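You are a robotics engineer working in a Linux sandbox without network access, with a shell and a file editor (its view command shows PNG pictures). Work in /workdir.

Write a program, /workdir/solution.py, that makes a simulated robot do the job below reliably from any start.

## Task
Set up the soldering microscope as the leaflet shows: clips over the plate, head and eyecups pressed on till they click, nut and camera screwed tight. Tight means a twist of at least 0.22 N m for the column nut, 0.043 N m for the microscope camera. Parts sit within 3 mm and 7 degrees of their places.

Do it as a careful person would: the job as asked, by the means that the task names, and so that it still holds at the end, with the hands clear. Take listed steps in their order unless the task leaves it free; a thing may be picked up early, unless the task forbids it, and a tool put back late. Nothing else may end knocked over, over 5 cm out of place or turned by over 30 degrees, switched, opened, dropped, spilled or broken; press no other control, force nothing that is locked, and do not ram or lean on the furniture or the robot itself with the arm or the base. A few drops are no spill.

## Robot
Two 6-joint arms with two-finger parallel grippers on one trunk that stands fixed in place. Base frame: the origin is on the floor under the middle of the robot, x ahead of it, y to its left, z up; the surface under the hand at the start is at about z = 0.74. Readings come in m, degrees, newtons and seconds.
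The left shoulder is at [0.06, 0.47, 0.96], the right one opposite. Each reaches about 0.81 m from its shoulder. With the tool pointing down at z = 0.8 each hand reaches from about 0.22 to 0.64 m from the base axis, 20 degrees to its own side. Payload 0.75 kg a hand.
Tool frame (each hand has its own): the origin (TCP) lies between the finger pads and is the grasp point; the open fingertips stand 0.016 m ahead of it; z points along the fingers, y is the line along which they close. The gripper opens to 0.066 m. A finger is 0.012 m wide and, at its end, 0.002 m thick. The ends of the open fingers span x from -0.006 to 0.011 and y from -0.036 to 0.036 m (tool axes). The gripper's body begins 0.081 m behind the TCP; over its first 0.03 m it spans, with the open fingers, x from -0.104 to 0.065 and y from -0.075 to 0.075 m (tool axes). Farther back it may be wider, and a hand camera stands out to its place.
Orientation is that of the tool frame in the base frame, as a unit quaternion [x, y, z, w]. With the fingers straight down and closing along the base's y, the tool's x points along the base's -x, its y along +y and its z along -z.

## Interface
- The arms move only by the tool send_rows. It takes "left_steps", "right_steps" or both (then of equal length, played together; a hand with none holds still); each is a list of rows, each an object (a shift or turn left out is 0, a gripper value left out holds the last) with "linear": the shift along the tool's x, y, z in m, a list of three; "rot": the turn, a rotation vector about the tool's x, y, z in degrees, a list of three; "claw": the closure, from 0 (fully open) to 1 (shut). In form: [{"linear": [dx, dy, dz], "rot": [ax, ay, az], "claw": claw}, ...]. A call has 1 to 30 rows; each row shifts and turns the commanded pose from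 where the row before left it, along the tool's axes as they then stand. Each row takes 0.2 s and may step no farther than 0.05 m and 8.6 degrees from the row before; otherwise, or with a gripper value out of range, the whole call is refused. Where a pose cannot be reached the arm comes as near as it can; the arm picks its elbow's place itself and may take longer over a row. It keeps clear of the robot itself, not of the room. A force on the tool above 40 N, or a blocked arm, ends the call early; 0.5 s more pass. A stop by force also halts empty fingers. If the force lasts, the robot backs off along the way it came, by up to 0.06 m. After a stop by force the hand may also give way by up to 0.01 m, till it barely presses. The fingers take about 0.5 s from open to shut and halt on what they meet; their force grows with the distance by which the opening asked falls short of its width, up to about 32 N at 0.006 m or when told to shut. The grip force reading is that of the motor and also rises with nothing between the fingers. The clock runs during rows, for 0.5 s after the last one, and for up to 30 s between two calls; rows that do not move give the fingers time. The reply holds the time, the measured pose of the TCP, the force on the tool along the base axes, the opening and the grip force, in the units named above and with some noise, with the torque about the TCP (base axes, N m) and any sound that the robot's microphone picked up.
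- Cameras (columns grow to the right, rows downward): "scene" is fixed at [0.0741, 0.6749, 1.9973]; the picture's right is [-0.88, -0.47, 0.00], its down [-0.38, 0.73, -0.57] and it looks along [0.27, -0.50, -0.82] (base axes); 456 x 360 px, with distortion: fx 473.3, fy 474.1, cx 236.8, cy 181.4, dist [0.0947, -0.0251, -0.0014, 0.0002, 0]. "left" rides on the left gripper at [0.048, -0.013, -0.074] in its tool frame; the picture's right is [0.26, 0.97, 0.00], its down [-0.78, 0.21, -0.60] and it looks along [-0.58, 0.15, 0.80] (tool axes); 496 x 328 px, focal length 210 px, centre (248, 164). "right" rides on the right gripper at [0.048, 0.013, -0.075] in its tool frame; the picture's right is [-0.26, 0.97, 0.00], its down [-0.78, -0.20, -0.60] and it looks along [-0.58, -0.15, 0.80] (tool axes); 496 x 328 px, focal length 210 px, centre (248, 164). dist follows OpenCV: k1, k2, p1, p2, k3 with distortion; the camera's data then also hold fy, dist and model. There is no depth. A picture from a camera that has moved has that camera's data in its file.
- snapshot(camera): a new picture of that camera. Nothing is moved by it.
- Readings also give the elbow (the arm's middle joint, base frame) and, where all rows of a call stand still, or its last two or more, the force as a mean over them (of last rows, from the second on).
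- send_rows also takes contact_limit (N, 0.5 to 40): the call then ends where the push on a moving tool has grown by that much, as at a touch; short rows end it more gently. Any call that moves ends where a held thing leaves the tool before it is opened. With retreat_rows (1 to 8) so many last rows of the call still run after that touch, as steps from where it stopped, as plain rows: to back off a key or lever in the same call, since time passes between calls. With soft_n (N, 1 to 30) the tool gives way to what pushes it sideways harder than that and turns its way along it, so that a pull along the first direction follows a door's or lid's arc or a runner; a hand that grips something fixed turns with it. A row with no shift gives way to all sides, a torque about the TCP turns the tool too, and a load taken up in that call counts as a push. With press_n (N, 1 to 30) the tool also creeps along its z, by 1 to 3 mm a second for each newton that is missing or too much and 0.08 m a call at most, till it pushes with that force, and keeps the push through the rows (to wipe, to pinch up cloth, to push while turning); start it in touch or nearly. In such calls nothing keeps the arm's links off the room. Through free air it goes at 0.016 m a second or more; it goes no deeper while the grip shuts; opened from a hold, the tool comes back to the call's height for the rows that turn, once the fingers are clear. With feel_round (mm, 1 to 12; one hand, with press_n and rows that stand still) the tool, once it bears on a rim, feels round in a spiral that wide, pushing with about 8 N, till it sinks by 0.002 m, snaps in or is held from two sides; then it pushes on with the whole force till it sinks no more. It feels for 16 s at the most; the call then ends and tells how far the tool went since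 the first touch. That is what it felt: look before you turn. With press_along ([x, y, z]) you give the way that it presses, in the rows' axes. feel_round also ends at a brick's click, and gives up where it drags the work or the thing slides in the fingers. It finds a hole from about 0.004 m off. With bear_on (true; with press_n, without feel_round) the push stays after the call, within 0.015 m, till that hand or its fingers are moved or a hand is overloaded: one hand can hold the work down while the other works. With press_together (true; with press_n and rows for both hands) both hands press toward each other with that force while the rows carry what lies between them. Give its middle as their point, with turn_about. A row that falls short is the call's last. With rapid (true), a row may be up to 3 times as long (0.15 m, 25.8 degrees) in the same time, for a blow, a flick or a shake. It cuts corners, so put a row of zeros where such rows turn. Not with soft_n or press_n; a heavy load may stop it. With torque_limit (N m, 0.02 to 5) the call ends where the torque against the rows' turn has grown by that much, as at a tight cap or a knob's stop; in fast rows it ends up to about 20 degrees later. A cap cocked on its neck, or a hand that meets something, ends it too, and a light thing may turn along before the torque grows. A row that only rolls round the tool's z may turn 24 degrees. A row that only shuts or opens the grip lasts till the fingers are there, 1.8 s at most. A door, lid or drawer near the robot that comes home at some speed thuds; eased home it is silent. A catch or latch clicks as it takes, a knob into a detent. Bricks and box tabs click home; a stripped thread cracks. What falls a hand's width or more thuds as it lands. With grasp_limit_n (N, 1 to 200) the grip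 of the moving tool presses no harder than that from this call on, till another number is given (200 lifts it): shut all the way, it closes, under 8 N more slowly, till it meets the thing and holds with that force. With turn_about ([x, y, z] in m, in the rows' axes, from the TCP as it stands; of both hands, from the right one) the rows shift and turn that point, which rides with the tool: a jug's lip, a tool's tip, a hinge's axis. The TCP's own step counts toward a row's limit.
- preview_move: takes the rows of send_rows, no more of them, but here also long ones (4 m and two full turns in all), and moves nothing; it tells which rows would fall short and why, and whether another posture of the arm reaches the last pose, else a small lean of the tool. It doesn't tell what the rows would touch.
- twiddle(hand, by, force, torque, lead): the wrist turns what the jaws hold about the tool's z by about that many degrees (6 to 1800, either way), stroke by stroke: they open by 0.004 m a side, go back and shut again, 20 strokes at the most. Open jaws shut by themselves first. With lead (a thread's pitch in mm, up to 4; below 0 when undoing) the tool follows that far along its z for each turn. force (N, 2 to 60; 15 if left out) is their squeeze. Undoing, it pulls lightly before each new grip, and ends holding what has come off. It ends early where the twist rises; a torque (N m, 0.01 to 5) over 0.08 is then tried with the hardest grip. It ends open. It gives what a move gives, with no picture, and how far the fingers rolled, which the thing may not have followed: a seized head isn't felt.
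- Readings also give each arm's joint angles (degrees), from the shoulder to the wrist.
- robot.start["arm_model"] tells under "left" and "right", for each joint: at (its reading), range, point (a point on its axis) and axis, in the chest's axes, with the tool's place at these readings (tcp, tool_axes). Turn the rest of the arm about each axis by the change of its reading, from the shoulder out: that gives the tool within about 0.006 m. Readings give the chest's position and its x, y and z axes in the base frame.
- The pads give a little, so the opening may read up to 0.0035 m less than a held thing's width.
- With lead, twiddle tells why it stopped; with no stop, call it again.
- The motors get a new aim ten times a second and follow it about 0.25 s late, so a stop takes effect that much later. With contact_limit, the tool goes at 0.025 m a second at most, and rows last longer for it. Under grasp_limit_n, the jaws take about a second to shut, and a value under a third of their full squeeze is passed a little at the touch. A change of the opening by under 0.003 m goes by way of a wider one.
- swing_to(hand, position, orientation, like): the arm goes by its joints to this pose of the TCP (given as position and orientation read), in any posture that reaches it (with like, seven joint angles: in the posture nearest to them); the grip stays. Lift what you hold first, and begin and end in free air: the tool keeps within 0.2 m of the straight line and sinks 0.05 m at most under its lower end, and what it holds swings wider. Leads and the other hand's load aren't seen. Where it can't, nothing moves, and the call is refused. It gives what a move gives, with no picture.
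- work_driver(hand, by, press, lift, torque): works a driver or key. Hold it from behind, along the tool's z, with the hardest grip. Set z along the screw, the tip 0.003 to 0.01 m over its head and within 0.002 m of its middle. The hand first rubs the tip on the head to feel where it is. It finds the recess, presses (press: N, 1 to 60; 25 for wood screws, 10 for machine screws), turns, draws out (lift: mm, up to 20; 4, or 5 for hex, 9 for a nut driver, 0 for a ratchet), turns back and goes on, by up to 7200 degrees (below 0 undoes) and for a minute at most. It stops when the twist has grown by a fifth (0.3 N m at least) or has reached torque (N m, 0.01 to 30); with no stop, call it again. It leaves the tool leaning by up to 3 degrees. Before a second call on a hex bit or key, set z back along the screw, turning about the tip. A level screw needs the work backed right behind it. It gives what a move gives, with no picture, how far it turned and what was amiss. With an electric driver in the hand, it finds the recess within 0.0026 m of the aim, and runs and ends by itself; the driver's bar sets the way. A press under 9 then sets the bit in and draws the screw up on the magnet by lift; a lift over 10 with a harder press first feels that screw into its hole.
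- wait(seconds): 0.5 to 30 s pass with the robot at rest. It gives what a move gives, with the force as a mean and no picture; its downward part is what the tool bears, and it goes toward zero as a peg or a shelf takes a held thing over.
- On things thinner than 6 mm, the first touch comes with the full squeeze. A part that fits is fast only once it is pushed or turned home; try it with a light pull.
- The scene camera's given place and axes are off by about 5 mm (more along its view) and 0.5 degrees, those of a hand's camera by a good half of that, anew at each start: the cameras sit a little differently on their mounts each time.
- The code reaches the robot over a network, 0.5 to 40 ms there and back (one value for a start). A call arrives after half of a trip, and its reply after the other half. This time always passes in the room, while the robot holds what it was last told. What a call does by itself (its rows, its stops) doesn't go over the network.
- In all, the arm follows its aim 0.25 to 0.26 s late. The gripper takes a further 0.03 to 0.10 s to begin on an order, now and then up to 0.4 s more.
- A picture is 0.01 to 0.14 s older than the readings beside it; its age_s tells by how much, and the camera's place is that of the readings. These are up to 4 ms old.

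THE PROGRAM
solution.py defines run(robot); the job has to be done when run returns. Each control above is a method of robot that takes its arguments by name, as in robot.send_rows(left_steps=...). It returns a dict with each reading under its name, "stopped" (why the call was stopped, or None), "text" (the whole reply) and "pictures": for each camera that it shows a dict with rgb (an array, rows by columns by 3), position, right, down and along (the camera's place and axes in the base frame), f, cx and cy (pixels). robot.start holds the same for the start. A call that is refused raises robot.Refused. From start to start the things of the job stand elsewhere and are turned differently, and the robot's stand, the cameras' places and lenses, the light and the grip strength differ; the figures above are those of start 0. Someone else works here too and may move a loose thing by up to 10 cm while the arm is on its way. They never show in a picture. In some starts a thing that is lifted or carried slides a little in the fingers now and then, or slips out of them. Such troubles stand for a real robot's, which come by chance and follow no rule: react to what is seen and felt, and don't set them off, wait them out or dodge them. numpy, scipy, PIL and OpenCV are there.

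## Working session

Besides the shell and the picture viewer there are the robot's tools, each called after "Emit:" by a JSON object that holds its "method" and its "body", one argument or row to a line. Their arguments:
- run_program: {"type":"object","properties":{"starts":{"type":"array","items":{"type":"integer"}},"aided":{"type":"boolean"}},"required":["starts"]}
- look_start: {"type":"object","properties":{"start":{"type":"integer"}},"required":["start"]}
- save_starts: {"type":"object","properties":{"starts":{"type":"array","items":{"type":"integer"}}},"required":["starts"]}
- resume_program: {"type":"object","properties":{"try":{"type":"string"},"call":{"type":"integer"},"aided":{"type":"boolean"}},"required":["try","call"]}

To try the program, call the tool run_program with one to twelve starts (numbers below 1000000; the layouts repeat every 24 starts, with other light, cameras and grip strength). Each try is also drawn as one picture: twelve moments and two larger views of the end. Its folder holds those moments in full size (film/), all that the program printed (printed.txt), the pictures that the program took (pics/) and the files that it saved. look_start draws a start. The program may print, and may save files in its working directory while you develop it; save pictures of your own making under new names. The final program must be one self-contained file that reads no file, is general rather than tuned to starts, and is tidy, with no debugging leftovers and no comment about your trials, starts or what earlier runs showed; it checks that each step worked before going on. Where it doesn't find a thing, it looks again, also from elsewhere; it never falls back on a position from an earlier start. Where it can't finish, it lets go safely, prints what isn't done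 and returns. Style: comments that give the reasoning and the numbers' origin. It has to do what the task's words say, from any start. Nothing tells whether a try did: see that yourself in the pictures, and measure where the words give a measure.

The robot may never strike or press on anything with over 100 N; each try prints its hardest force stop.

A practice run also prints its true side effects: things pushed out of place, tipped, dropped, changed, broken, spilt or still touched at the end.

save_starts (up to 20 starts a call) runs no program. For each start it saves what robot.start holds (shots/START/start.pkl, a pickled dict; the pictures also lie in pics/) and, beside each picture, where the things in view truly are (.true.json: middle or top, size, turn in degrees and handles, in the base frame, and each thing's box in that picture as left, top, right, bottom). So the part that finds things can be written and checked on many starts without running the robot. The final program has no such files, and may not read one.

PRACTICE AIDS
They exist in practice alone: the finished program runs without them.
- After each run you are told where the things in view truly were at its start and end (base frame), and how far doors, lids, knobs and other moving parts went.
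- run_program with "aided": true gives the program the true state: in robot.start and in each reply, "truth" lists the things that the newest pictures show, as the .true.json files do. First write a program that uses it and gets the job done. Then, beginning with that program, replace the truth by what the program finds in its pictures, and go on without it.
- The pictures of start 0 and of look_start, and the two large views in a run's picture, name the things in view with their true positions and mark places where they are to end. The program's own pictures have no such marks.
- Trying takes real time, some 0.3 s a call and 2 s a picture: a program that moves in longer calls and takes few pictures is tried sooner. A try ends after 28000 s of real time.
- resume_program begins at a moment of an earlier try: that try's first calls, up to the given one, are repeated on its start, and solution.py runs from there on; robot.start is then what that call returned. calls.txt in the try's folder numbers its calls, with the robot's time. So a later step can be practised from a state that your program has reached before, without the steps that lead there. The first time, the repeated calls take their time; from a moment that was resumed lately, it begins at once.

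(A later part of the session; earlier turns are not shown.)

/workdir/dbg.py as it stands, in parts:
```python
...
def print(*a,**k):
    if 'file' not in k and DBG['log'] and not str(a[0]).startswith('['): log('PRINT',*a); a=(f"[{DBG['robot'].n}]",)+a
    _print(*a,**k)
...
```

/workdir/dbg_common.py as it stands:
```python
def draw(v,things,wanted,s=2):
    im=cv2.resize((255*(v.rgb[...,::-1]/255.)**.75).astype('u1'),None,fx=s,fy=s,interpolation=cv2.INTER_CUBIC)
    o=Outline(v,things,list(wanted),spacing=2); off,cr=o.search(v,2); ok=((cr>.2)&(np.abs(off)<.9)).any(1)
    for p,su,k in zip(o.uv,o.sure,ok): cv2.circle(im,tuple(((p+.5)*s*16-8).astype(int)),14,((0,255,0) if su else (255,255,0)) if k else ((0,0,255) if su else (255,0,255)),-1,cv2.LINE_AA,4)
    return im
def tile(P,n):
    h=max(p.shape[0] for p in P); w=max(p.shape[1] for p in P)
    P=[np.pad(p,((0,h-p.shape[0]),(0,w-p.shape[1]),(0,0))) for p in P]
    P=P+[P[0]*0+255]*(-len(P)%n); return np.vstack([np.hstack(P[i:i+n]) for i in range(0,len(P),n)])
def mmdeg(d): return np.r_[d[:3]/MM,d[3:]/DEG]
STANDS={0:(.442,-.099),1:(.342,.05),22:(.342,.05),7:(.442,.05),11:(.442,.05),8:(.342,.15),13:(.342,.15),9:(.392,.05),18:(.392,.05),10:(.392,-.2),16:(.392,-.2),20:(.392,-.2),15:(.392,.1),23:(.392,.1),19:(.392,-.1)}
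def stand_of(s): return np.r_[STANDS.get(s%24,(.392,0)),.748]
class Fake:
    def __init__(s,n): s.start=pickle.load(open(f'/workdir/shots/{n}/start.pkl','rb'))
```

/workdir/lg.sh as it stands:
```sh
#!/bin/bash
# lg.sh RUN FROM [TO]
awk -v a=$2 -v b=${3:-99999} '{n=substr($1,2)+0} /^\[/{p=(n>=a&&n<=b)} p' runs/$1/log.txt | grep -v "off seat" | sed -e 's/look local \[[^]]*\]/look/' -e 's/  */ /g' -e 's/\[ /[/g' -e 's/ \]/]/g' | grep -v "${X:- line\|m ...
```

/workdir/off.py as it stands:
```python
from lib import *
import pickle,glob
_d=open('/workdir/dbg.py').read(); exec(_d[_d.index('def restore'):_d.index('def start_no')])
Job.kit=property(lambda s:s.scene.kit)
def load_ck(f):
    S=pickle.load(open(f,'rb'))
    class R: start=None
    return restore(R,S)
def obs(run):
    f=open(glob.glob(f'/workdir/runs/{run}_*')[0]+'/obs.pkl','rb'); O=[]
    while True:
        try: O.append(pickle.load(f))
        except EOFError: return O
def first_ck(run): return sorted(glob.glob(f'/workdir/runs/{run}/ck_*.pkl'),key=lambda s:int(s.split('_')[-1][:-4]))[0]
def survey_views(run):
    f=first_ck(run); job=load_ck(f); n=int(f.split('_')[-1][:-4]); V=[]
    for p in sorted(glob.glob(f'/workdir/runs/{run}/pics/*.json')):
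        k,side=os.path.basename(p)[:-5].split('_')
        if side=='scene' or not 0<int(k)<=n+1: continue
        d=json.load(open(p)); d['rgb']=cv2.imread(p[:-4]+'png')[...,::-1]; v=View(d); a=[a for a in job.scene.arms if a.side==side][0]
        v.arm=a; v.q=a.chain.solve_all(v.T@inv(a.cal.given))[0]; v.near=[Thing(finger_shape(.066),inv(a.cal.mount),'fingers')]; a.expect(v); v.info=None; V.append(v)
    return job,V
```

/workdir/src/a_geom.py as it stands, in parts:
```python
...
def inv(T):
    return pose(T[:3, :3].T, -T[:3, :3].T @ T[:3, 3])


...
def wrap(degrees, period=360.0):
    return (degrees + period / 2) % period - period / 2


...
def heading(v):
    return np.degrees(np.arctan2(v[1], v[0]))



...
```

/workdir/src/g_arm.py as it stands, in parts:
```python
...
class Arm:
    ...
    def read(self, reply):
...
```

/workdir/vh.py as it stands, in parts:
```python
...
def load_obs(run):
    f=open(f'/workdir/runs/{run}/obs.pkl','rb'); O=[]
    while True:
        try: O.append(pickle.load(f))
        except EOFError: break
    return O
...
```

```bash
cd /workdir && cat t64.py; grep -c "does not show" runs/05[3-9]*/log.txt | grep -v ":0"; X='mass\|line' W=230 ./lg.sh 059_start61 160 236 | cut -c1-240
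```

```text
import sys
A=sys.argv[1:]; sys.argv=sys.argv[:1]
src=open('vh.py').read(); __name__='x'; exec(src)
for run in sorted(sum([glob.glob('runs/'+a+'*') for a in A],[])):
    run=run[5:]; last=-9
    for o in load_obs(run):
        gap=o['n']-last; last=o['n']
        if gap<3 or o['held'] is not None or o['loose']!=[15] or o['parts'][15][2]: continue
        p=K[15]; v,h=setup(o); v.info=None
        T0=p.T.copy(); r=[]
        for tw in [np.eye(4),*p.twins]:
            p.T=T0@tw
            s,c=fit([v],sc.things,{p:information(np.eye(4),2,3,p.middle-p.T[:3,3])},(),(7,4,2,2))[p]
            r.append((s,red_misfit(p,[v],sc)))
        r=np.array(r); m=r[:,0]-2*r[:,1]; print(run,o['n'],f'{p.middle[2]:.2f}',r[:,0],r[:,1],f'{m[1:].max()-m[0]:.2f}')
runs/056_start47/log.txt:2
runs/059_start52/log.txt:28
[162] look stand [0. 0.6 0.1] 0.73 | stage clip 0.75/110 d[-0.5 -1.8 -0.1 -0. -0. -0.7] truth-me [-0.1 1.7 -0.2] tilt 90/90
[162] PLAN stage clip left cost 5.1 lean 60 rank 0 final False 4s
[165] grip 66.0 -> 65.6 0.0 [-1.2 1.3 -0.6 0.3 0.3 0.2]
[166] look stand [0. 0.6 0.1] 0.00 | stage clip 0.71/134 d[-0.6 1.8 -0.1 0.1 -0. -0.4] truth-me [0.4 -0.1 -0.2] tilt 90/90
[168] look stand [0. 0.6 0.1] 0.00 | stage clip 0.70/293 d[0.1 -0.1 -0.1 0.3 0. -0.1] truth-me [0.3 0.1 -0.2] tilt 90/90
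[169] grip 25.0 -> 25.8 0.1 [0.3 -0.2 0.1 -0.1 -0.1 -0.1]
[172] grip 0.0 -> 11.5 33.4 [0.5 -0.3 0.5 -0.1 -0.3 -0.]
[174] look stand [0. 0.5 0.] 0.64 | held 0.75/65 d[-0.3 -0. -0.4 0.1 0.2 -0.1] truth-me [-0.5 -1. 0.5] tilt 90/90
[178] look stand [0.1 0.5 -0.] 0.89 | held 0.74/72 d[0.4 0. -0.8 0.1 0.1 -0.1] truth-me [-0.6 -1. 0.7] tilt 1/1
[180] look stand [0.1 0.4 -0.] 0.89 | held 0.73/72 d[-0.1 0. -0. 0.1 -0.2 -0.1] truth-me [0.6 -1.3 -0.7] tilt 0/0
[182] touch() h 18.2 -> 8.8 off [0.7 0.2 -0.1 0.1 -0.] F [-8.6 5.8 14.4]
[183] stir(3.0, 0.002) h 8.8 -> 4.0 off [-0.4 2.5 0.8 -1.1 -1.3] F [3.6 -2.3 -5.8]
[183] enter() h 18.2 -> 4.0 off [-0.4 2.5 0.8 -1.1 -1.3] F [3.6 -2.3 -5.8]
[185] look stand [0.2 0.2 -0.1] 0.75 | held 0.87/50 d[-0. -0.2 -0.2 0.3 0.1 -0.5] truth-me [-0.6 -1. 0.1] tilt 2/0
[185] lower() h 4.0 -> 1.4 off [1.3 2. 0.2 0.4 0.3] F [-6.7 5.7 14.4]
[186] grip 29.0 -> 28.7 0.1 [-0.1 0.2 -0.2 0. 0.1 -0.1]
[189] look stand [0.2 0.2 -0.1] 0.82 | stage clip 0.65/128 d[-0.8 -1.3 -0.4 -4. -2.8 -5.6] truth-me [-1. -2.3 -0.1] tilt 6/5
[189] PLAN stage clip left cost 0.1 lean 0 rank 0 final True 1s
[192] grip 66.0 -> 65.7 0.0 [-0.4 0.9 0.1 0.2 -0. 0.]
[193] look stand [0.1 0.3 -0.1] 0.88 | stage clip 0.44/139 d[2.6 3. -0.9 1.3 -2.5 0.5] truth-me [-2.9 -4.8 1.2] tilt 6/5
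[194] look stand [0.1 0.3 -0.] 0.87 | stage clip 0.61/116 d[6.9 11.6 -3.4 33.6 -17.3 2.6] truth-me [-3.3 -4.7 5.4] tilt 6/36
[194] PRINT Trying again: the stage clip lies otherwise than it seemed to.
[194] PLAN stage clip left cost 2.2 lean -10 rank 0 final True 2s
[197] look stand [0.2 0.2 0.1] 0.84 | stage clip 0.46/118 d[-0.6 2.8 0.9 0.8 1. 2.3] truth-me [-3. -6.5 4.1] tilt 6/36
[198] look stand [0.3 0.1 0.1] 0.80 | stage clip 0.38/71 d[1.5 6.7 4.1 6.9 -10.8 11.1] truth-me [-3.1 -6. 5.5] tilt 6/47
[200] look stand [-0. 0. 0.2] 0.80 | stage clip 0.43/255 d[-1.1 1. -0.4 1.3 1.5 0.8] truth-me [-2.2 -6.9 4.] tilt 6/36
[201] look stand [-0.1 -0.1 0.2] 0.80 | stage clip 0.50/226 d[0.1 5.2 3.6 12.5 -4.6 4.7] truth-me [-2.2 -7.4 2.5] tilt 6/49
[202] grip 37.0 -> 36.6 0.0 [-0.2 -0.4 -0.7 -0.1 0.1 0.2]
[205] grip 0.0 -> 12.3 33.0 [-1.2 -2.3 1.8 0.1 -0.1 -0.5]
[207] look stand [0.2 -0.1 0.1] 0.92 | held 0.43/90 d[-1.6 0.2 -2.3 -2.9 9.1 7.2] truth-me [1.5 -0.4 -1.6] tilt 1/40
[211] look stand [0.3 0.2 0.] 0.88 | held 0.37/81 d[0.3 -0.1 0.4 -0.1 0.7 1.4] truth-me [2.1 0.5 -0.9] tilt 39/1
[213] look stand [0.3 0.3 -0.] 0.89 | held 0.41/81 d[-0. 0.1 -0. -0.2 -0.2 0.5] truth-me [2.3 0.9 -0.7] tilt 38/0
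[215] touch() h 18.2 -> 5.7 off [1.5 -0.2 -0.2 -0.2 -0.4] F [-0.5 -0.3 8.8]
[215] enter() h 18.2 -> 5.7 off [1.5 -0.2 -0.2 -0.2 -0.4] F [-0.5 -0.3 8.8]
[217] look stand [0.4 0.4 0.] 0.90 | held 0.42/77 d[0.5 -0.7 0.8 -0.4 0.2 -0.2] truth-me [0.4 -0.9 1.] tilt 32/1
[218] stir(3, 0.001, 3) h 4.4 -> 4.8 off [1. -0.2 -0.1 0.1 -0.3] F [-3.5 4.6 5.4]
[220] look stand [0.4 0.4 -0.] 0.90 | held 0.46/77 d[0.3 -0.2 0.1 -0. 0.3 -0.4] truth-me [0.2 -0.4 1.1] tilt 30/1
[221] stir(4, 0.002, 4) h 4.5 -> 4.5 off [0.3 0.3 0.2 0.2 -0.2] F [-7. 6.9 6.7]
[223] look stand [0.5 0.4 0.] 0.87 | held 0.43/83 d[0. -0.1 -0.1 0.1 0.2 -0.3] truth-me [-0.2 -1.1 1.] tilt 29/0
[224] stir(5, 0.003, 5) h 4.6 -> 4.7 off [-0. 0.7 -0. 0.1 0.1] F [-5.5 6.8 9.]
[226] look stand [0.6 0.4 0.] 0.85 | held 0.47/86 d[0.1 -0. -0.1 0.2 0.1 -0.2] truth-me [0.6 -1.2 0.9] tilt 28/0
[227] stir(6, 0.004, 6) h 4.7 -> 5.1 off [-0.4 2. 0.1 0.1 0.] F [-6.1 6. 10.3]
[228] PRINT Trying again: the stage clip sticks.
[230] look stand [0.7 0.3 0.] 0.89 | held 0.47/91 d[0.3 -0. -0.6 -0.1 -0.4 -0.2] truth-me [-0.3 -0.2 0.2] tilt 28/0
[234] look stand [0.7 0.3 0.] 0.92 | held 0.61/67 d[-3.8 0.4 -3.8 3. 27. 3.1] truth-me [-1.5 -0.8 -2.5] tilt 27/27
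[235] REPLY send_rows None {'the left wrist leant on something, up to 25 N': ''}
[236] look stand [0.4 0.5 -0.] 0.07 | held 0.81/74 d[-0.1 0.2 0.2 0. -0.8 0.] truth-me [-2.2 0.6 -0.6] tilt 1/1
```

```bash
cd /workdir && sed -n 120,282p src/e_v*
```

```text
        points, tangents, own, owner = (np.concatenate(part) for part in zip(*parts))
        uv = view.pixels(points)
        way = unit(view.pixels(points + 1e-4 * tangents) - uv)
        normal = np.c_[way[:, 1], -way[:, 0]]
        depth, colour, which = cast(view, placed, np.vstack([uv, uv + 1.2 * normal, uv - 1.2 * normal]))
        depth, colour, which = depth.reshape(3, -1), colour.reshape(3, -1, 4), which.reshape(3, -1)
        unknown = (which[1:] < 0).any(0)
        step = (colour[1, :, :3] - colour[2, :, :3]) / (colour[1:, :, :3].mean((0, 2)) + 25)[:, None]
        size = np.linalg.norm(step, axis=1) / np.sqrt(3)
        shiny = colour[1:, :, 3].any(0)
        # Something nearer right beside an edge would be taken for it.
        crowded = ((depth[1:] < points[:, 2] - 12 * MM) & (which[1:] != own)).any(0)
        keep = ((depth[0] > points[:, 2] - 1.5 * MM) & view.inside(uv, 3) & ~crowded & (which[1:] == own).any(0)
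                & ((size > 0.08) | unknown | (shiny & (which[1] != which[2]))))
        self.sure = (~unknown & (size > np.where(shiny, 0.5, 0.25)))[keep]
        self.size = np.where(unknown, 0.3, size)[keep]
        self.points, self.uv, self.normal = points[keep], uv[keep], normal[keep]
        # A shadow can reverse the step in brightness, but not that between two different hues.
        hues = unit(colour[1, :, :3] + 1) - unit(colour[2, :, :3] + 1)
        self.hue = (unit(hues) * (np.linalg.norm(hues, axis=1, keepdims=True) > 0.25))[keep]
        self.step, self.owner = unit(step[keep]), owner[keep]

    @staticmethod
    def along_edges(view, shape, M, spacing, most):
        vertices = apply(M, shape.vertices)
        front = ((shape.normals @ M[:3, :3].T) * vertices[shape.quads[:, 0]]).sum(1) < 0
        a, b = front[shape.edges[:, 2]], front[shape.edges[:, 3]]
        shown = (a != b) | (shape.sharp & a)
        edges, spans = shape.edges[shown], shape.spans[shown]
        start, way = vertices[edges[:, 0]], vertices[edges[:, 1]] - vertices[edges[:, 0]]
        ends = start[:, None] + way[:, None] * spans[..., None]
        uv = view.pixels(ends)
        length = np.linalg.norm(uv[:, 1] - uv[:, 0], axis=1) * ((ends[..., 2] > 0.015).all(1) & view.inside(uv).any(1))
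        total = np.r_[0, np.cumsum(length)]
        marks = np.arange(spacing / 2, total[-1], max(spacing, total[-1] / (3 * most)))
        piece = np.searchsorted(total, marks) - 1
        u = spans[piece, 0] + (marks - total[piece]) / length[piece] * (spans[piece, 1] - spans[piece, 0])
        return start[piece] + way[piece] * u[:, None], unit(way[piece])

    def response(self, change, level):
        """How much a change of colour per pixel (..., points, 3) looks like the expected edge."""
        change = change / (level[..., None] + 25) / np.sqrt(3)
        size = np.linalg.norm(change, axis=-1)
        by_hue = np.where(self.hue.any(1), np.minimum(size, 5 * (change * self.hue).sum(-1)), -1)
        return np.where(self.sure, np.maximum((change * self.step).sum(-1), by_hue), size)

    def search(self, view, reach):
        """The three best edges across each point: their offsets in px and how credible each is."""
        s = np.arange(-reach - 1, reach + 1.1, 0.5)
        line = self.uv + s[:, None, None] * self.normal
        side = np.c_[-self.normal[:, 1], self.normal[:, 0]]
        image = view.smooth(0.6)
        profile = sum(lookup(image, line + k * side) for k in (-1, 0, 1)) / 3
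        r = self.response(profile[2:] - profile[:-2], profile[np.abs(s) < 2.1].mean((0, 2)))
        before, here, after = r[:-2], r[1:-1], r[2:]
        # A sharp step spreads over about two pixels; weak ones must still stand out of the grain.
        full = np.clip(0.3 * self.size, 0.07, 0.25)
        credit = np.clip((here - 0.018) / full, 0, 1.5) * (here >= before) * (here > after)
        credit *= view.inside(line[2:-2], 1)
        offsets = s[2:-2, None] + 0.25 * (after - before) / np.maximum(2 * here - before - after, 1e-6)
        best = np.argsort(-credit, axis=0)[:3]
        credit = np.take_along_axis(credit, best, 0)
        return np.where(credit > 0, np.take_along_axis(offsets, best, 0), 0).T, credit.T

    def slopes(self, view):
        """Pixels across the edge for each metre that a point moves, in the camera's axes."""
        x, y, z = self.points.T
        across = self.normal * view.f / z[:, None]
        return np.c_[across, -(across[:, 0] * x + across[:, 1] * y) / z]


def information(T, shift_mm, turn_deg, lever=np.zeros(3)):
    """Inverse covariance of a pose that is known this well along and about the axes of T;
    the shift is that of the point at `lever` from its origin."""
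    info, link = np.zeros((6, 6)), np.eye(6)
    for k, sigma in enumerate((np.ones(3) * shift_mm * MM, np.ones(3) * turn_deg * DEG)):
        info[3 * k:3 * k + 3, 3 * k:3 * k + 3] = T[:3, :3] @ np.diag(sigma ** -2.0) @ T[:3, :3].T
    link[:3, 3:] = np.cross(lever, np.eye(3))
    return link.T @ info @ link


EDGE_SIGMA = 1.2        # px; well above the scatter of 0.3, since neighbouring points err together


def fit(views, things, loose, marks=(), reaches=(6, 3, 2)):
    """Moves the things in `loose` (thing: information on its present pose; bases first) and each camera
    that has `info` until the edges of `loose` and `marks` lie on the pictures' edges.
    Returns for each of those things the share of its edge points found and their number."""
    wanted = list(loose) + [t for t in marks if t not in loose]
    unknowns = list(loose) + [v for v in views if v.info is not None]
    priors = [(t.T.copy(), loose[t]) for t in loose] + [(v.prior, v.info) for v in unknowns[len(loose):]]
    count = 6 * len(unknowns)
    if not views:
        return {thing: (0.0, 0) for thing in wanted}
    for reach in reaches:
        blocks = []
        for view in views:
            outline = Outline(view, things, wanted)
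            offsets, credit = outline.search(view, reach)
            slopes, J = outline.slopes(view), np.zeros((len(offsets), count))
            for k, thing in enumerate(wanted):
                own, riding = outline.owner == k, thing in view.near
                frame = np.eye(4) if riding else view.T
                g, X = slopes[own] @ frame[:3, :3].T, apply(frame, outline.points[own])
                mover = thing
                while mover not in loose and mover.base is not None:
                    mover = mover.base
                if mover in loose:
                    j = 6 * unknowns.index(mover)
                    J[own, j:j + 6] = np.c_[g, np.cross(X - mover.T[:3, 3], g)]
                if view.info is not None and not riding:
                    j = 6 * unknowns.index(view)
                    J[own, j:j + 6] = -np.c_[g, np.cross(X - view.T[:3, 3], g)]
            blocks.append((J, offsets, credit, np.where(outline.sure, 1.0, 0.4), outline.owner))
        J, offsets, credit, trust, owner = (np.concatenate(part) for part in zip(*blocks))
        held, pull, step = np.zeros((count, count)), np.zeros(count), np.zeros(count)
        for k, (unknown, (T, info)) in enumerate(zip(unknowns, priors)):
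            held[6 * k:6 * k + 6, 6 * k:6 * k + 6] = info
            pull[6 * k:6 * k + 6] = info @ difference(T, unknown.T)
        # Each point is shared among its candidate edges and "no edge"; the sharing narrows step by step.
        for sigma in np.geomspace(reach / 2, max(0.5, reach / 6), 7) if count else ():
            like = credit * np.exp(-0.5 * ((offsets - (J @ step)[:, None]) / sigma) ** 2)
            total = like.sum(1) + 1e-9
            weight = trust * total / (total + 0.25) / EDGE_SIGMA ** 2
            aim = (like * offsets).sum(1) / total
            step = np.linalg.solve(J.T @ (J * weight[:, None]) + held, J.T @ (weight * aim) + pull)
        for unknown, T in [(unknown, twist(unknown.T, own)) for unknown, own in zip(unknowns, step.reshape(-1, 6))]:
            unknown.T = T
    found = (np.minimum(2 * credit, 1) * (np.abs(offsets - (J @ step)[:, None]) < 0.9)).max(1)
    if count:
        spread_of = np.linalg.inv(J.T @ (J * weight[:, None]) + held)
        for k, unknown in enumerate(unknowns):
            unknown.covariance = spread_of[6 * k:6 * k + 6, 6 * k:6 * k + 6]
    return {thing: ((trust * found)[owner == k].sum() / (trust[owner == k].sum() + 3), int((owner == k).sum()))
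            for k, thing in enumerate(wanted)}


def edge_scores(view, outline, motions, blur=1.3):
    """How well an outline lies on edges after each of many rigid motions in the camera's axes."""
    image = view.smooth(blur)
    across, down = (cv2.Sobel(image, cv2.CV_32F, 1 - k, k, scale=1 / 8) for k in (0, 1))
    level, trust = image.mean(2), np.where(outline.sure, 1.0, 0.4)
    full = np.clip(0.3 * outline.size, 0.07, 0.25) / blur
    scores = []
    for M in np.array_split(motions, len(motions) * len(trust) // 150000 + 1):
        uv = view.pixels(outline.points @ M[:, :3, :3].transpose(0, 2, 1) + M[:, None, :3, 3])
        change = lookup(across, uv) * outline.normal[:, :1] + lookup(down, uv) * outline.normal[:, 1:]
        r = np.clip(outline.response(change, lookup(level, uv)) / full, -0.5, 1) * view.inside(uv)
        scores.append(r @ trust / (trust.sum() + 3))
    return np.concatenate(scores)


def aim_camera(view, things, marks, degrees):
    """Turns a camera that may point wrong by this much so that the marks fall on the picture's edges."""
    for span, step, blur in ((degrees, 1.0, 2.5), (1.5, 0.5, 1.5)):
        outline = Outline(view, things, list(marks), spacing=6, most=70)
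        line = np.arange(-span, span + 0.01, step)
        turns = np.array(list(itertools.product(line, line, np.arange(-span, span + 0.01, 2 * step)))) * DEG
        motions = np.tile(np.eye(4), (len(turns), 1, 1))
        motions[:, :3, :3] = Rotation.from_rotvec(turns).as_matrix()
        scores = edge_scores(view, outline, motions, blur)
        view.T = view.T @ inv(motions[scores.argmax()])
```

```bash
cd /workdir && grep -B3 -A3 "leant" runs/053_start14/log.txt | cut -c1-200; grep -B6 -A6 "does not show" runs/056_start47/log.txt | cut -c1-200 | head -40; for s in 60 64; do grep "PLAN\|PRINT\|POINT" runs/059_start$s/log.txt | cut -c1-150; done
```

```text
[190]  lower() h 6.6 -> 1.8 off [ 0.1  0.3 -1.4  0.1  0.3] F [-4.   4.8  8.4]
[191]   grip 29.0 -> 28.7 0.0 [ 0.6  0.8  0.9  0.2 -0.2  0.3]
[192]   line 12 miss [-0.3  1.1 -0.4  0.  -0.1  0.4] F [ 2.8 -6.8 -6.8]
[193] REPLY send_rows None {'the left wrist leant on something, up to 4 N': ''}
[193]   line 28 miss [ 8.6  4.5  2.6 -0.4 -0.2  1.1] F [ 4.3 -5.6 -4.7]
[194] look local [ 0.1 -0.1 -0.6  0.1 -0.2  0.2] stand [-0.3 -0.4  0.2] 0.89 | stage clip 0.85/144 d[ 0.4 -0.9 -1.1 -0.3 -0.7 -0.3] truth-me [ 6.  -1.6  0.5] tilt 3/2
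[194] settle stage clip [0.7 0.7 1.8 0.1]
[870] hten(sc,cup); locate(next(a for a in sc.arms if not a.parked),job.kit[9]); say(tr(),job.kit[9].offset())
    ~~~~~~~~~~^^^^^^^^
  File "solution.py", line 2537, in straighten
    locate(arm, head)
    ~~~~~~^^^^^^^^^^^
  File "solution.py", line 2086, in locate
    raise Trouble(f"the {part.name} does not show where it should")
<run_path>.Trouble: the microscope head does not show where it should

[95] CHECKPOINT survey real 376s cpu 60s
[95] CHECKPOINT fetched real 382s cpu 62s
[95] PLAN stage plate left cost 2.4 lean 0 rank 1 final True 1s
[118] CHECKPOINT stage plate real 403s cpu 64s
[118] PLAN stage clip left cost 4.2 lean 45 rank 0 final True 3s
[125] PRINT Trying again: there is no room for the fingers beside the stage clip.
[127] PLAN stage clip left cost 7.2 lean 60 rank 0 final True 1s
[163] PRINT Trying again: the left arm fell short.
[166] PRINT Trying again: as it is held, the stage clip cannot be put there.
[203] PLAN stage clip left cost 9.5 lean 50 rank 0 final True 5s
[219] PRINT Trying again: the stage clip slipped out of the fingers.
[242] PLAN stage clip left cost 9.7 lean -50 rank 0 final True 8s
[249] PRINT Trying again: the stage clip is not where it was.
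[272] PLAN stage clip left cost 4.3 lean -75 rank 1 final False 7s
[300] PLAN stage clip left cost 6.4 lean 50 rank 0 final True 2s
[315] PRINT Trying again: the fingers do not get round the stage clip.
[354] PLAN stage clip left cost 7.5 lean 60 rank 0 final True 2s
[391]  POINT stage clip best 0 0.57 at0 0.57 turned by -0 now 0.2 [-25.0, 164.0]
[391] CHECKPOINT stage clip real 698s cpu 116s
[391] PLAN stage clip left cost 8.0 lean 75 rank 0 final False 5s
[414] PLAN stage clip left cost 6.7 lean -50 rank 0 final False 3s
[431] PRINT Trying again: as it is held, the stage clip cannot be put there.
[467] PLAN stage clip left cost 10.8 lean -50 rank 0 final False 4s
[498] PLAN stage clip right cost 0.1 lean 0 rank 0 final True 0s
[531]  POINT stage clip best 0 0.61 at0 0.61 turned by 0 now 2.6 [-25.0, -151.0]
[531] CHECKPOINT stage clip real 821s cpu 138s
[534]  POINT stage clip best 2 0.50 at0 0.36 turned by 2 now 2.2 [-25.0, -151.0]
[534] CHECKPOINT stage clip real 823s cpu 139s
[534] PLAN long spacer right cost 5.5 lean -60 rank 0 final True 0s
[562] CHECKPOINT long spacer real 844s cpu 140s
[562] PLAN focus arm left cost 2.5 lean -30 rank 0 final True 0s
[591] CHECKPOINT focus arm real 873s cpu 143s
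[591] PLAN red collar left cost 2.9 lean -20 rank 1 final True 0s
[616] CHECKPOINT red collar real 894s cpu 145s
[616] PLAN column nut left cost 1.3 lean 20 rank 0 final True 0s
[649] PRINT Trying again: something bars the way to the column nut.
[660] PRINT Trying again: something bars the way to the column nut.
[864] CHECKPOINT column nut real 1138s cpu 151s
[864] PLAN ring light left cost 1.1 lean 0 rank 1 final True 1s
[888] CHECKPOINT ring light real 1159s cpu 154s
[888] PLAN zoom body right cost 0.3 lean 0 rank 0 final True 1s
[894]  POINT zoom body best -120 0.00 at0 -0.09 turned by 0 now 106.2 [16.0]
[896]  POINT zoom body best -120 0.00 at0 -0.08 turned by -0 now 105.4 [16.0]
[956] PRINT Trying again: the key of the zoom body does not find its slot.
[991]  POINT zoom body best 0 0.42 at0 0.42 turned by 0 now 0.0 [-93.0]
[991] CHECKPOINT zoom body real 1336s cpu 162s
[991] PLAN microscope head right cost 0.8 lean 10 rank 0 final True 0s
[1024] CHECKPOINT microscope head real 1388s cpu 166s
[1024] PLAN eyepiece right cost 0.3 lean 0 rank 0 final True 3s
[1055] CHECKPOINT eyepiece real 1420s cpu 172s
[1055] PLAN eyepiece right cost 0.6 lean 10 rank 0 final True 0s
[1082] CHECKPOINT eyepiece real 1441s cpu 174s
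[1082] PLAN eyecup right cost 0.7 lean 10 rank 0 final True 3s
[1109] CHECKPOINT eyecup real 1468s cpu 179s
[1109] PLAN eyecup right cost 8.4 lean 60 rank 1 final True 0s
[1138] CHECKPOINT eyecup real 1494s cpu 181s
[1138] PLAN camera adapter right cost 1.2 lean 20 rank 0 final True 0s
[1165] CHECKPOINT camera adapter real 1523s cpu 184s
[1165] PLAN microscope camera right cost 1.4 lean 20 rank 0 final True 0s
[1295] CHECKPOINT microscope camera real 1685s cpu 188s
[86] CHECKPOINT survey real 316s cpu 49s
[86] CHECKPOINT fetched real 330s cpu 53s
[86] PLAN stage plate right cost 1.9 lean 0 rank 1 final True 2s
[109] CHECKPOINT stage plate real 353s cpu 54s
[109] PLAN stage clip left cost 6.6 lean 60 rank 0 final True 2s
[116] PRINT Trying again: the stage clip is not where it was.
[138] PLAN stage clip left cost 6.8 lean 50 rank 0 final True 1s
[166]  POINT stage clip best 0 0.57 at0 0.57 turned by 0 now -1.4 [-30.0]
[166] CHECKPOINT stage clip real 417s cpu 62s
[166] PLAN stage clip left cost 4.1 lean 90 rank 0 final False 3s
[191] PLAN stage clip right cost 4.5 lean -45 rank 0 final False 4s
[218] PLAN stage clip right cost 0.1 lean 0 rank 0 final True 0s
[246]  POINT stage clip best 0 0.57 at0 0.57 turned by 0 now -0.2 [-154.0, -30.0]
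[246] CHECKPOINT stage clip real 493s cpu 71s
[249]  POINT stage clip best -2 0.51 at0 0.41 turned by -2 now -3.4 [-154.0, -30.0]
[249] CHECKPOINT stage clip real 495s cpu 72s
[249] PLAN long spacer right cost 4.1 lean -75 rank 0 final False 4s
[272] PLAN long spacer right cost 3.3 lean -45 rank 0 final True 0s
[299] CHECKPOINT long spacer real 538s cpu 77s
[299] PLAN focus arm right cost 9.7 lean -45 rank 0 final True 3s
[328] CHECKPOINT focus arm real 577s cpu 82s
[328] PLAN red collar right cost 3.5 lean 10 rank 1 final True 0s
[354] CHECKPOINT red collar real 600s cpu 84s
[354] PLAN column nut right cost 5.2 lean 40 rank 0 final True 1s
[558] CHECKPOINT column nut real 810s cpu 89s
[558] PLAN ring light left cost 7.9 lean 50 rank 1 final True 1s
[584] CHECKPOINT ring light real 832s cpu 91s
[584] PLAN zoom body right cost 0.7 lean -10 rank 0 final True 1s
[591]  POINT zoom body best 0 0.00 at0 0.00 turned by -0 now 134.6 [44.0]
[593]  POINT zoom body best 0 0.00 at0 0.00 turned by -0 now 135.2 [44.0]
[653] PRINT Trying again: the key of the zoom body does not find its slot.
[710] PRINT Trying again: the key of the zoom body does not find its slot.
[724]  POINT zoom body best 0 0.00 at0 0.00 turned by 0 now 47.1 [-45.0]
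[746] PLAN zoom body right cost 0.7 lean 0 rank 1 final True 1s
[749]  POINT zoom body best 0 0.00 at0 0.00 turned by 0 now 47.7 [-45.0]
[751]  POINT zoom body best 0 0.00 at0 0.00 turned by 0 now 47.4 [-45.0]
[780]  POINT zoom body best 0 0.45 at0 0.45 turned by 0 now 0.0 [-91.0]
[780] CHECKPOINT zoom body real 1233s cpu 109s
[780] PLAN microscope head right cost 0.2 lean 0 rank 0 final True 0s
[811] CHECKPOINT microscope head real 1278s cpu 113s
[811] PLAN eyepiece right cost 0.3 lean 0 rank 0 final True 3s
[837] CHECKPOINT eyepiece real 1300s cpu 118s
[837] PLAN eyepiece right cost 0.2 lean 0 rank 0 final True 0s
[864] CHECKPOINT eyepiece real 1318s cpu 122s
[864] PLAN eyecup right cost 0.5 lean 0 rank 0 final True 3s
[892] CHECKPOINT eyecup real 1346s cpu 126s
[892] PLAN eyecup right cost 0.3 lean 0 rank 0 final True 1s
[919] CHECKPOINT eyecup real 1372s cpu 130s
[919] PLAN camera adapter right cost 0.1 lean 0 rank 0 final True 0s
[945] CHECKPOINT camera adapter real 1394s cpu 133s
[945] PLAN microscope camera right cost 0.0 lean 0 rank 0 final True 0s
[1094] CHECKPOINT microscope camera real 1637s cpu 141s
```

```bash
cd /workdir && X='mass' W=230 ./lg.sh 059_start60 894 991 | cut -c1-220 | awk 'NR<32 || NR>58' | head -70; echo; X='mass' W=230 ./lg.sh 059_start64 591 780 | cut -c1-220 | awk 'NR<34' 
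```

```text
[894] look stand [0.2 -0.4 -0.2] 0.79 | zoom body 0.73/579 d[0.2 -0. 0.3 0. -0.3 -0.3] truth-me [-0.4 -0.2 -0.1] tilt 0/0
[894] POINT zoom body best -120 0.00 at0 -0.09 turned by 0 now 106.2 [16.0]
[895] line 26 miss [-0.8 0.4 0.1 0. -0.1 -0.] F [1.1 1.5 2.5]
[896] look stand [0.4 -0.4 -0.2] 0.77 | zoom body 0.68/1270 d[0.2 0.1 0.4 0.2 -0.2 -0.7] truth-me [-0.5 -0.2 -0.2] tilt 0/0
[896] POINT zoom body best -120 0.00 at0 -0.08 turned by -0 now 105.4 [16.0]
[897] line 12 miss [1.1 -1. -0.9 0.1 0.3 -0.3] F [-1.3 -0.5 1.9]
[898] line 2 miss [-1.3 2.9 0.7 0.3 -0.1 0.3] F [8.5 6.9 -2.8]
[899] line 9 miss [-0.1 -1.1 0.4 0.1 -0.1 -0.2] F [-0.6 0.7 2.7]
[900] grip 0.0 -> 55.9 22.7 [-0.2 -0.3 0.1 -0.2 0. 0.1]
[901] line 30 miss [0.5 0.3 -2. -0.2 0.2 -0.] F [1.7 1. -9.7]
[902] look stand [0.5 -0.4 -0.2] 0.77 | held 0.68/706 d[-0.1 -0.1 -0.1 -0.1 0. -0.1] truth-me [-0.4 -0.3 -0.3] tilt 0/0
[905] look stand [0.5 -0.5 -0.2] 0.84 | held 0.64/792 d[0. 0.1 0. -0.2 0.1 -0.6] truth-me [1.2 0.4 -0.1] tilt 0/1
[906] line 12 miss [0.3 1.2 -0.7 0. -0.3 -0.1] F [0.1 0.9 0.3]
[907] look stand [0.5 -0.4 -0.2] 0.85 | held 0.64/793 d[0. 0. 0. 0.1 0. -0.2] truth-me [0.7 0.3 -0.4] tilt 0/0
[908] line 5 miss [1. 0.8 -2.1 -0.1 -0.1 0.1] F [10.9 20.7 -0.4]
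[909] line 7 miss [0.5 -0.7 1.6 0. -0.1 -0.1] F [11.2 17.5 -2.3]
[909] touch() h 41.8 -> 29.8 off [0.5 -0.7 0. -0.1 -0.1] F [11.2 17.5 -2.3]
[909] enter() h 41.8 -> 29.8 off [0.5 -0.7 0. -0.1 -0.1] F [11.2 17.5 -2.3]
[910] line 21 miss [1.2 0. 2.3 -0.2 0. 0.2] F [-0.9 -1. 1.2]
[911] look stand [0.5 -0.3 -0.2] 0.78 | held 0.69/777 d[-0. 0. 0. -0.1 0.1 0.5] truth-me [0.8 -0.9 0.4] tilt 0/0
[912] line 2 miss [1. -0.2 0.2 -0. -0.1 0.] F [1.2 2.6 -4.1]
[913] line 9 miss [0.8 -0.1 6. 0.1 -0.1 -0.1] F [5.8 9.7 7.2]
[914] line 3 miss [-0.1 -0.9 0.2 0.1 -0. -0.1] F [-2.7 -4.5 -8.1]
[915] line 9 miss [-0.6 -0.4 4.8 0.3 -0.3 -0.3] F [2.7 5.8 6.6]
[916] line 4 miss [-0.8 0.4 1.5 0.1 -0.1 0.1] F [-5.7 -9.1 -4.3]
[917] line 11 miss [-1. 0.4 4.6 0.2 -0.1 -0.3] F [4.1 9. 10.5]
[918] line 5 miss [-1. 1. 2.1 0. -0.1 0.3] F [-7.6 -10.2 -4.6]
[919] line 11 miss [-1. 0.4 4. 0.5 -0.2 -0.2] F [3.6 8.8 9.8]
[920] line 5 miss [-1.1 1.2 1.7 0.1 0.1 0.3] F [-1. 1.8 0.3]
[921] line 11 miss [-1.2 1. 4.3 0.1 -0.2 0.2] F [5.2 12.2 5.9]
[922] line 5 miss [-1.2 1.5 1.8 0.3 -0.3 0.1] F [1.3 4.2 -4.4]
[956] PRINT Trying again: the key of the zoom body does not find its slot.
[958] look stand [0.9 -0.2 -0.2] 0.81 | held 0.66/787 d[0. -0.1 -0.2 0.2 -2.9 1.] truth-me [1.5 1.3 -0.] tilt 3/3
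[959] line 45 miss [2. 3.3 1.4 0.5 -0.4 -0.6] F [-9.2 -14.7 -6.9]
[962] look stand [1. -0.1 -0.3] 0.82 | held 0.60/820 d[0. -0. 0.1 0.3 0.5 0.1] truth-me [2.5 1.2 -0.2] tilt 0/0
[963] line 11 miss [0.4 -0.2 -0.5 -0.1 0. 0.1] F [10.6 18.8 -0.8]
[964] look stand [1. -0. -0.3] 0.82 | held 0.60/827 d[0. 0.1 -0.1 -0.2 -0.2 0.1] truth-me [2.5 0.9 0.] tilt 0/0
[965] line 5 miss [0.5 0.3 0. 0.1 -0.1 0.1] F [5.9 10.1 -0.4]
[966] line 9 miss [0.5 -0. 0.7 -0.1 -0. 0.1] F [9.8 17.4 -1.3]
[966] touch() h 42.3 -> 28.9 off [0.4 -0.2 -0.1 -0. 0.1] F [9.8 17.4 -1.3]
[966] enter() h 42.3 -> 28.9 off [0.4 -0.2 -0.1 -0. 0.1] F [9.8 17.4 -1.3]
[967] line 20 miss [0.4 0.4 -2.2 -0. -0.1 -0.] F [9.9 17.8 -2.3]
[968] look stand [1.1 0.2 -0.3] 0.84 | held 0.63/804 d[-0. -0. 0. 0. 0.1 0.7] truth-me [2.2 0.8 0.4] tilt 0/0
[969] line 3 miss [0.3 -0.2 -0. -0.2 0.1 0.1] F [0.7 0.1 -8.]
[970] line 9 miss [-0.1 0.3 4.9 0.4 -0.2 0.] F [7.1 11.4 7.]
[971] line 4 miss [0.2 0.6 -0.5 -0.2 0. 0.] F [-8.5 -14.2 -5.7]
[972] line 9 miss [0.2 0.4 5. 0.2 -0.3 -0.3] F [9.9 14.8 1.4]
[973] line 4 miss [0.1 -0.3 -1.4 -0.1 0.1 -0.2] F [-8.1 -11.9 -5.7]
[974] line 8 miss [0.2 -0.1 5. 0. -0.2 -0.1] F [2.1 3.1 2.5]
[975] line 4 miss [0.1 1.3 2.4 0.1 -0.1 0.4] F [0.4 1. -8.]
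[976] line 11 miss [1. 0.1 0.3 0.1 -0.1 0.1] F [8.7 14.8 3.]
[976] find_slot() h 6.9 -> 0.8 off [1.1 0.2 0.1 -0.1 -4.3] F [8.7 14.8 3.]
[977] line 4 miss [1.1 -0.1 3.5 0.2 -0.3 0.1] F [8.8 12.5 4.8]
[978] look stand [1.1 0.3 -0.3] 0.85 | held 0.64/824 d[-0.1 0.1 -0.1 -0.3 -0.6 0.4] truth-me [1.1 -0.3 -0.3] tilt 1/1
[978] lower() h 28.9 -> 0.5 off [2.3 0.1 0. -0.9 -0.4] F [8.8 12.5 4.8]
[979] grip 66.0 -> 66.2 0.1 [0. 0.1 0.6 0.1 -0.1 -0.]
[980] line 11 miss [0.5 1.2 1.6 0.2 -0.1 0.1] F [0.5 0.7 -4.9]
[981] line 26 miss [1. -0.8 1.9 0.2 -0.1 -0.1] F [1.3 2.7 -3.3]
[982] look stand [1.1 0.1 -0.4] 0.83 | zoom body 0.60/618 d[-0. 0.2 -0.6 0.2 0.5 0.8] truth-me [1.8 -0.4 0.4] tilt 0/1
[982] settle zoom body [2.4 -0.2 0.5 0.1]
[985] look stand [0.5 0.2 -0.3] 0.77
[988] look stand [0.2 0.1 -0.3] 0.77
[991] look stand [0.6 0.2 -0.2] 0.69
[991] POINT zoom body best 0 0.42 at0 0.42 turned by 0 now 0.0 [-93.0]
[991] CHECKPOINT zoom body real 1336s cpu 162s
[991] PLAN microscope head right cost 0.8 lean 10 rank 0 final True 0s

[591] look stand [0.1 0.2 -0.1] 0.79 | zoom body 0.76/507 d[-0.9 1. 0.4 0.3 0.2 0.2] truth-me [0.6 0.1 -0.2] tilt 0/0
[591] POINT zoom body best 0 0.00 at0 0.00 turned by -0 now 134.6 [44.0]
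[592] line 25 miss [0.6 -0.4 -0. -0. 0.1 0.] F [-0.9 -1.6 2.2]
[593] look stand [0.2 0.1 -0.1] 0.77 | zoom body 0.77/1150 d[0.2 -0.4 0.7 0.1 0.1 0.6] truth-me [0.4 0.5 -0.5] tilt 0/0
[593] POINT zoom body best 0 0.00 at0 0.00 turned by -0 now 135.2 [44.0]
[594] line 12 miss [0.6 -0.4 -0.3 0.1 0.1 0.] F [-0.7 -0.4 2.8]
[595] line 8 miss [2.1 -0.2 1. 0.1 -0.5 -0.3] F [1. 0.4 3.1]
[596] line 2 miss [-1.2 0.5 0.1 -0.1 0.1 0.2] F [-4.1 -5. -1.2]
[597] grip 0.0 -> 54.9 33.2 [-0.3 -0.2 0.1 0.1 0.2 -0.1]
[598] line 30 miss [0.3 -0.5 -2.3 -0.3 -0.1 -0.] F [2. 2.5 -8.5]
[599] look stand [0.2 -0. -0.1] 0.76 | held 0.67/792 d[0.5 0.1 0.2 -0.2 -0. 0.1] truth-me [-0. 0.4 -0.2] tilt 0/1
[602] look stand [0. 0.2 -0.1] 0.58 | held 0.65/808 d[-0.1 0.1 0.1 -0.3 0.1 0.8] truth-me [0.4 0.2 -0.3] tilt 1/0
[603] line 12 miss [1.1 -0.2 -0.2 -0.3 0.1 0.1] F [0.6 0.7 1.5]
[604] look stand [-0.1 0.3 -0.1] 0.55 | held 0.59/813 d[0.1 -0.1 -0.1 0.3 -0. 0.3] truth-me [0.1 -0.2 -0.1] tilt 1/1
[605] line 5 miss [-0.1 -0.4 -1.3 -0. -0.1 0.2] F [5.1 6.2 -2.3]
[606] line 8 miss [0.7 -0. 0.3 0.1 -0.3 0.1] F [0.6 -0.4 1.5]
[606] touch() h 42.4 -> 28.4 off [1. 0.1 0.1 -0.3 0.1] F [0.6 -0.4 1.5]
[606] enter() h 42.4 -> 28.4 off [1. 0.1 0.1 -0.3 0.1] F [0.6 -0.4 1.5]
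[607] line 19 miss [0.8 -0.1 0.3 0.1 -0.3 -0.1] F [0.7 0.4 0.]
[608] look stand [-0.5 0.3 -0.1] 0.54 | held 0.67/766 d[-0.2 0. 0.2 -0.1 -0.1 -0.1] truth-me [0.1 -0.4 0.3] tilt 0/0
[609] line 1 miss [0.8 -0. 0.5 0.1 -0. 0.1] F [-6.8 -6.1 -3.6]
[610] line 10 miss [-0.2 -0. 4.6 0.1 -0.3 -0.3] F [-0.6 -1.3 9.8]
[611] line 4 miss [-0.5 0.2 -0. 0.1 0.1 -0.1] F [2.9 1.3 -8.3]
[612] line 9 miss [-1.1 -0.2 3.7 0.3 -0.2 -0.4] F [-2.7 -1.6 9.8]
[613] line 5 miss [-0.9 0.1 -1.1 -0. 0.2 -0.2] F [-6.3 -5.8 -4.6]
[614] line 8 miss [-0.4 0.5 4. 0. -0. -0.2] F [-0.7 1.5 13.7]
[615] line 5 miss [-0.5 0.6 0.3 0. 0.4 0.1] F [1.8 2.8 -7.9]
[616] line 9 miss [-0.5 0.4 4.2 0.3 0. -0.2] F [-0.1 1.5 12.3]
[617] line 5 miss [-0.5 0.4 -0.4 -0.1 -0. 0.1] F [-3.8 -3.3 -5.5]
[618] line 9 miss [-0.5 0.4 4.3 0.2 -0.3 0.] F [-0.7 1.9 12.2]
[619] line 5 miss [-0.5 0.9 -0.1 -0.1 0.1 0.1] F [3.5 3.2 -8.9]
[620] line 9 miss [-0.1 0.6 4.4 0.1 -0.2 0.] F [0.8 1.4 14.1]
[621] line 5 miss [-0.1 -0.1 -1.1 -0. 0.3 0.3] F [-2.9 -3.2 -1.7]
```

```bash
cd /workdir && cat t60.py; cat > t70.py <<'E'
import sys
A=sys.argv[1:]; sys.argv=sys.argv[:1]
src=open('vh.py').read(); __name__='x'; exec(src)
for run in sorted(sum([glob.glob('runs/'+a+'*') for a in A],[])):
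    run=run[5:]; out=[]
    for o in load_obs(run):
        if o['held']!=8 and o['loose']!=[8]: continue
        tr={x['name']:x for x in o['truth'] or []}
        z=tr.get('zoom body'); a=tr.get('focus arm')
        B=inv(o['board'])
        out.append(f"{o['n']}:{'H' if o['held']==8 else ''} me {heading((B@o['parts'][8][0])[:,0]):.1f} true {z and wrap(z['yaw']+90,360)} arm {heading((B@o['parts'][4][0])[:,0]):.1f}/{a and a['yaw']+90} z {z and z['centre'][2]}")
    print(run,*out,sep='\n   ')
E
python t70.py 059_start60 059_start64; grep -h "find_slot" runs/05[3479]*/log.txt | awk '{print $1, $(NF-4), $(NF-5)}' | tr '\n' ';'
```

```text
import sys,re
src=open('vh.py').read(); __name__='x'; exec(src)
for run in sorted(glob.glob('runs/05[47]_*')):
    run=run[5:]; O=[o for o in load_obs(run) if o['held']==8]; s=''
    for o in O[:14]:
        v,h=setup(o); off=h.offset()
        if off[0]<8*MM:
            Y={x['name']:x['yaw'] for x in o['truth']}
            s+=f" {o['n']}:h{off[1]/MM:.0f} me{off[3]:.0f} true{Y.get('zoom body',np.nan)-Y.get('focus arm',np.nan):.0f}"
    print(run,s[:230])
059_start60
   894: me 105.9 true 106.0 arm -0.3/-1.0 z 0.793
   896: me 105.2 true 106.0 arm -0.2/-1.0 z 0.793
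   902:H me 105.2 true 106.0 arm -0.2/-1.0 z 0.821
   905:H me 0.3 true 1.0 arm -0.3/-1.0 z 0.945
   907:H me -0.5 true 0.0 arm -0.5/-1.0 z 0.932
   911:H me -1.1 true 0.0 arm -0.9/-1.0 z 0.902
   958:H me 17.2 true 19.0 arm -1.4/-1.0 z 0.9
   962:H me -1.5 true 1.0 arm -1.3/-1.0 z 0.944
   964:H me -1.4 true 1.0 arm -1.3/-1.0 z 0.933
   968:H me -1.9 true 1.0 arm -1.6/-1.0 z 0.898
   978:H me -2.0 true -3.0 arm -1.7/-1.0 z 0.891
   982: me -1.2 true -3.0 arm -1.4/-1.0 z 0.891
   1006: me -1.8 true -3.0 arm -1.5/-1.0 z 0.891
   1008: me -1.5 true -3.0 arm -1.2/-1.0 z 0.891
   1011: me -1.2 true -3.0 arm -1.0/-1.0 z 0.891
   1018: me -1.0 true -3.0 arm -0.8/-1.0 z 0.891
   1020: me -0.8 true -2.0 arm -0.7/-1.0 z 0.891
059_start64
   591: me 134.3 true 134.0 arm -0.3/0.0 z 0.793
   593: me 134.9 true 134.0 arm -0.3/0.0 z 0.793
   599:H me 134.8 true 134.0 arm -0.3/0.0 z 0.821
   602:H me -1.2 true -1.0 arm -0.3/0.0 z 0.945
   604:H me -0.3 true 0.0 arm -0.2/0.0 z 0.933
   608:H me -0.2 true 0.0 arm -0.2/0.0 z 0.9
   655:H me 18.0 true 18.0 arm -1.2/-1.0 z 0.897
   659:H me -1.2 true -1.0 arm -1.2/-1.0 z 0.945
   661:H me -0.5 true -1.0 arm -1.4/-1.0 z 0.933
   665:H me -1.6 true -2.0 arm -1.4/-1.0 z 0.901
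   712:H me 18.0 true 17.0 arm -2.2/-1.0 z 0.897
   716:H me 43.6 true 44.0 arm -2.2/-1.0 z 0.816
   718:H me 45.0 true 45.0 arm -2.2/-1.0 z 0.803
   720:H me 45.0 true 45.0 arm -2.2/-1.0 z 0.793
   724: me 45.0 true 45.0 arm -2.2/-1.0 z 0.793
   749: me 45.6 true 45.0 arm -2.2/-1.0 z 0.793
   751: me 45.2 true 45.0 arm -2.2/-1.0 z 0.793
   757:H me 44.8 true 45.0 arm -2.2/-1.0 z 0.822
   760:H me -2.3 true -1.0 arm -2.2/-1.0 z 0.947
   762:H me -2.0 true -1.0 arm -2.1/-1.0 z 0.933
   766:H me -2.1 true -1.0 arm -2.0/-1.0 z 0.899
   770:H me -2.1 true -1.0 arm -2.1/-1.0 z 0.891
   774: me -3.2 true -1.0 arm -1.7/-1.0 z 0.891
   794: me -1.6 true -1.0 arm -1.6/-1.0 z 0.891
   796: me -1.5 true -1.0 arm -1.6/-1.0 z 0.891
   799: me -1.6 true -1.0 arm -1.6/-1.0 z 0.891
   807: me -1.6 true -1.0 arm -1.6/-1.0 z 0.891
[654] [ F;[603] F -0.1];[564] 0.1] -0.;[664] F -8.2];[720] -2.3] 0.;[692] F -4.2];[976] [ F;[878] ] 0.;[759] -2.3] -0.1;[736] ] -0.;[768] ] -0.;[718] -17.8] -0.2;[754] F ];
```

```bash
cd /workdir && grep "find_slot" runs/05[3479]*/log.txt | cut -c1-120; python vo.py 059_start64 608 665 766 780; grep -n "zoom\|ZOOM" NOTES* notes* 2>/dev/null | head
```

```text
runs/059_start50/log.txt:[654]  find_slot() h 6.7 -> 3.4 off [-0.1  1.1  0.2  0.1 -2.4] F [ 7.4  7.6 -2. ]
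runs/059_start52/log.txt:[603]  find_slot() h 9.8 -> 0.4 off [-0.  -0.6  0.  -0.1 -0.1] F [ 8.6 13.3  3.8]
runs/059_start55/log.txt:[564]  find_slot() h 8.1 -> 0.5 off [-0.3  1.5  0.5 -0.   0.1] F [-0.5 -1.4  3.4]
runs/059_start56/log.txt:[664]  find_slot() h 10.2 -> 1.0 off [-0.7  0.2 -0.3 -0.5 -8.2] F [0.9 3.7 0. ]
runs/059_start58/log.txt:[720]  find_slot() h 8.6 -> 0.6 off [-0.2  0.1 -0.2  0.  -2.3] F [-0.5  0.3 -0.7]
runs/059_start59/log.txt:[692]  find_slot() h 8.6 -> 2.2 off [ 0.2 -0.5  0.  -0.2 -4.2] F [ 1.4 -0.5  3.4]
runs/059_start60/log.txt:[976]  find_slot() h 6.9 -> 0.8 off [ 1.1  0.2  0.1 -0.1 -4.3] F [ 8.7 14.8  3. ]
runs/059_start61/log.txt:[878]  find_slot() h 8.9 -> 1.0 off [ 0.4  0.2 -0.2 -0.3  0. ] F [0.8 0.  0.5]
runs/059_start62/log.txt:[759]  find_slot() h 9.0 -> 1.4 off [ 0.4  1.1  0.2 -0.1 -2.3] F [1.5 1.6 0.5]
runs/059_start63/log.txt:[736]  find_slot() h 10.5 -> 3.0 off [ 1.2  0.7  0.2 -0.3 -0. ] F [-0.2 -0.5  0.7]
runs/059_start64/log.txt:[768]  find_slot() h 8.2 -> 0.0 off [-0.5 -0.4  0.1  0.1 -0. ] F [-0.1  1.3  1.1]
runs/059_start65/log.txt:[718]  find_slot() h 9.1 -> 1.1 off [ -0.9   1.1   0.5  -0.2 -17.8] F [0.4 3.2 2.6]
runs/059_start65/log.txt:[754]  find_slot() h 9.2 -> 0.4 off [ 0.8  0.1  0.2 -0.1  0. ] F [ 1.9 -1.   1.9]
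```

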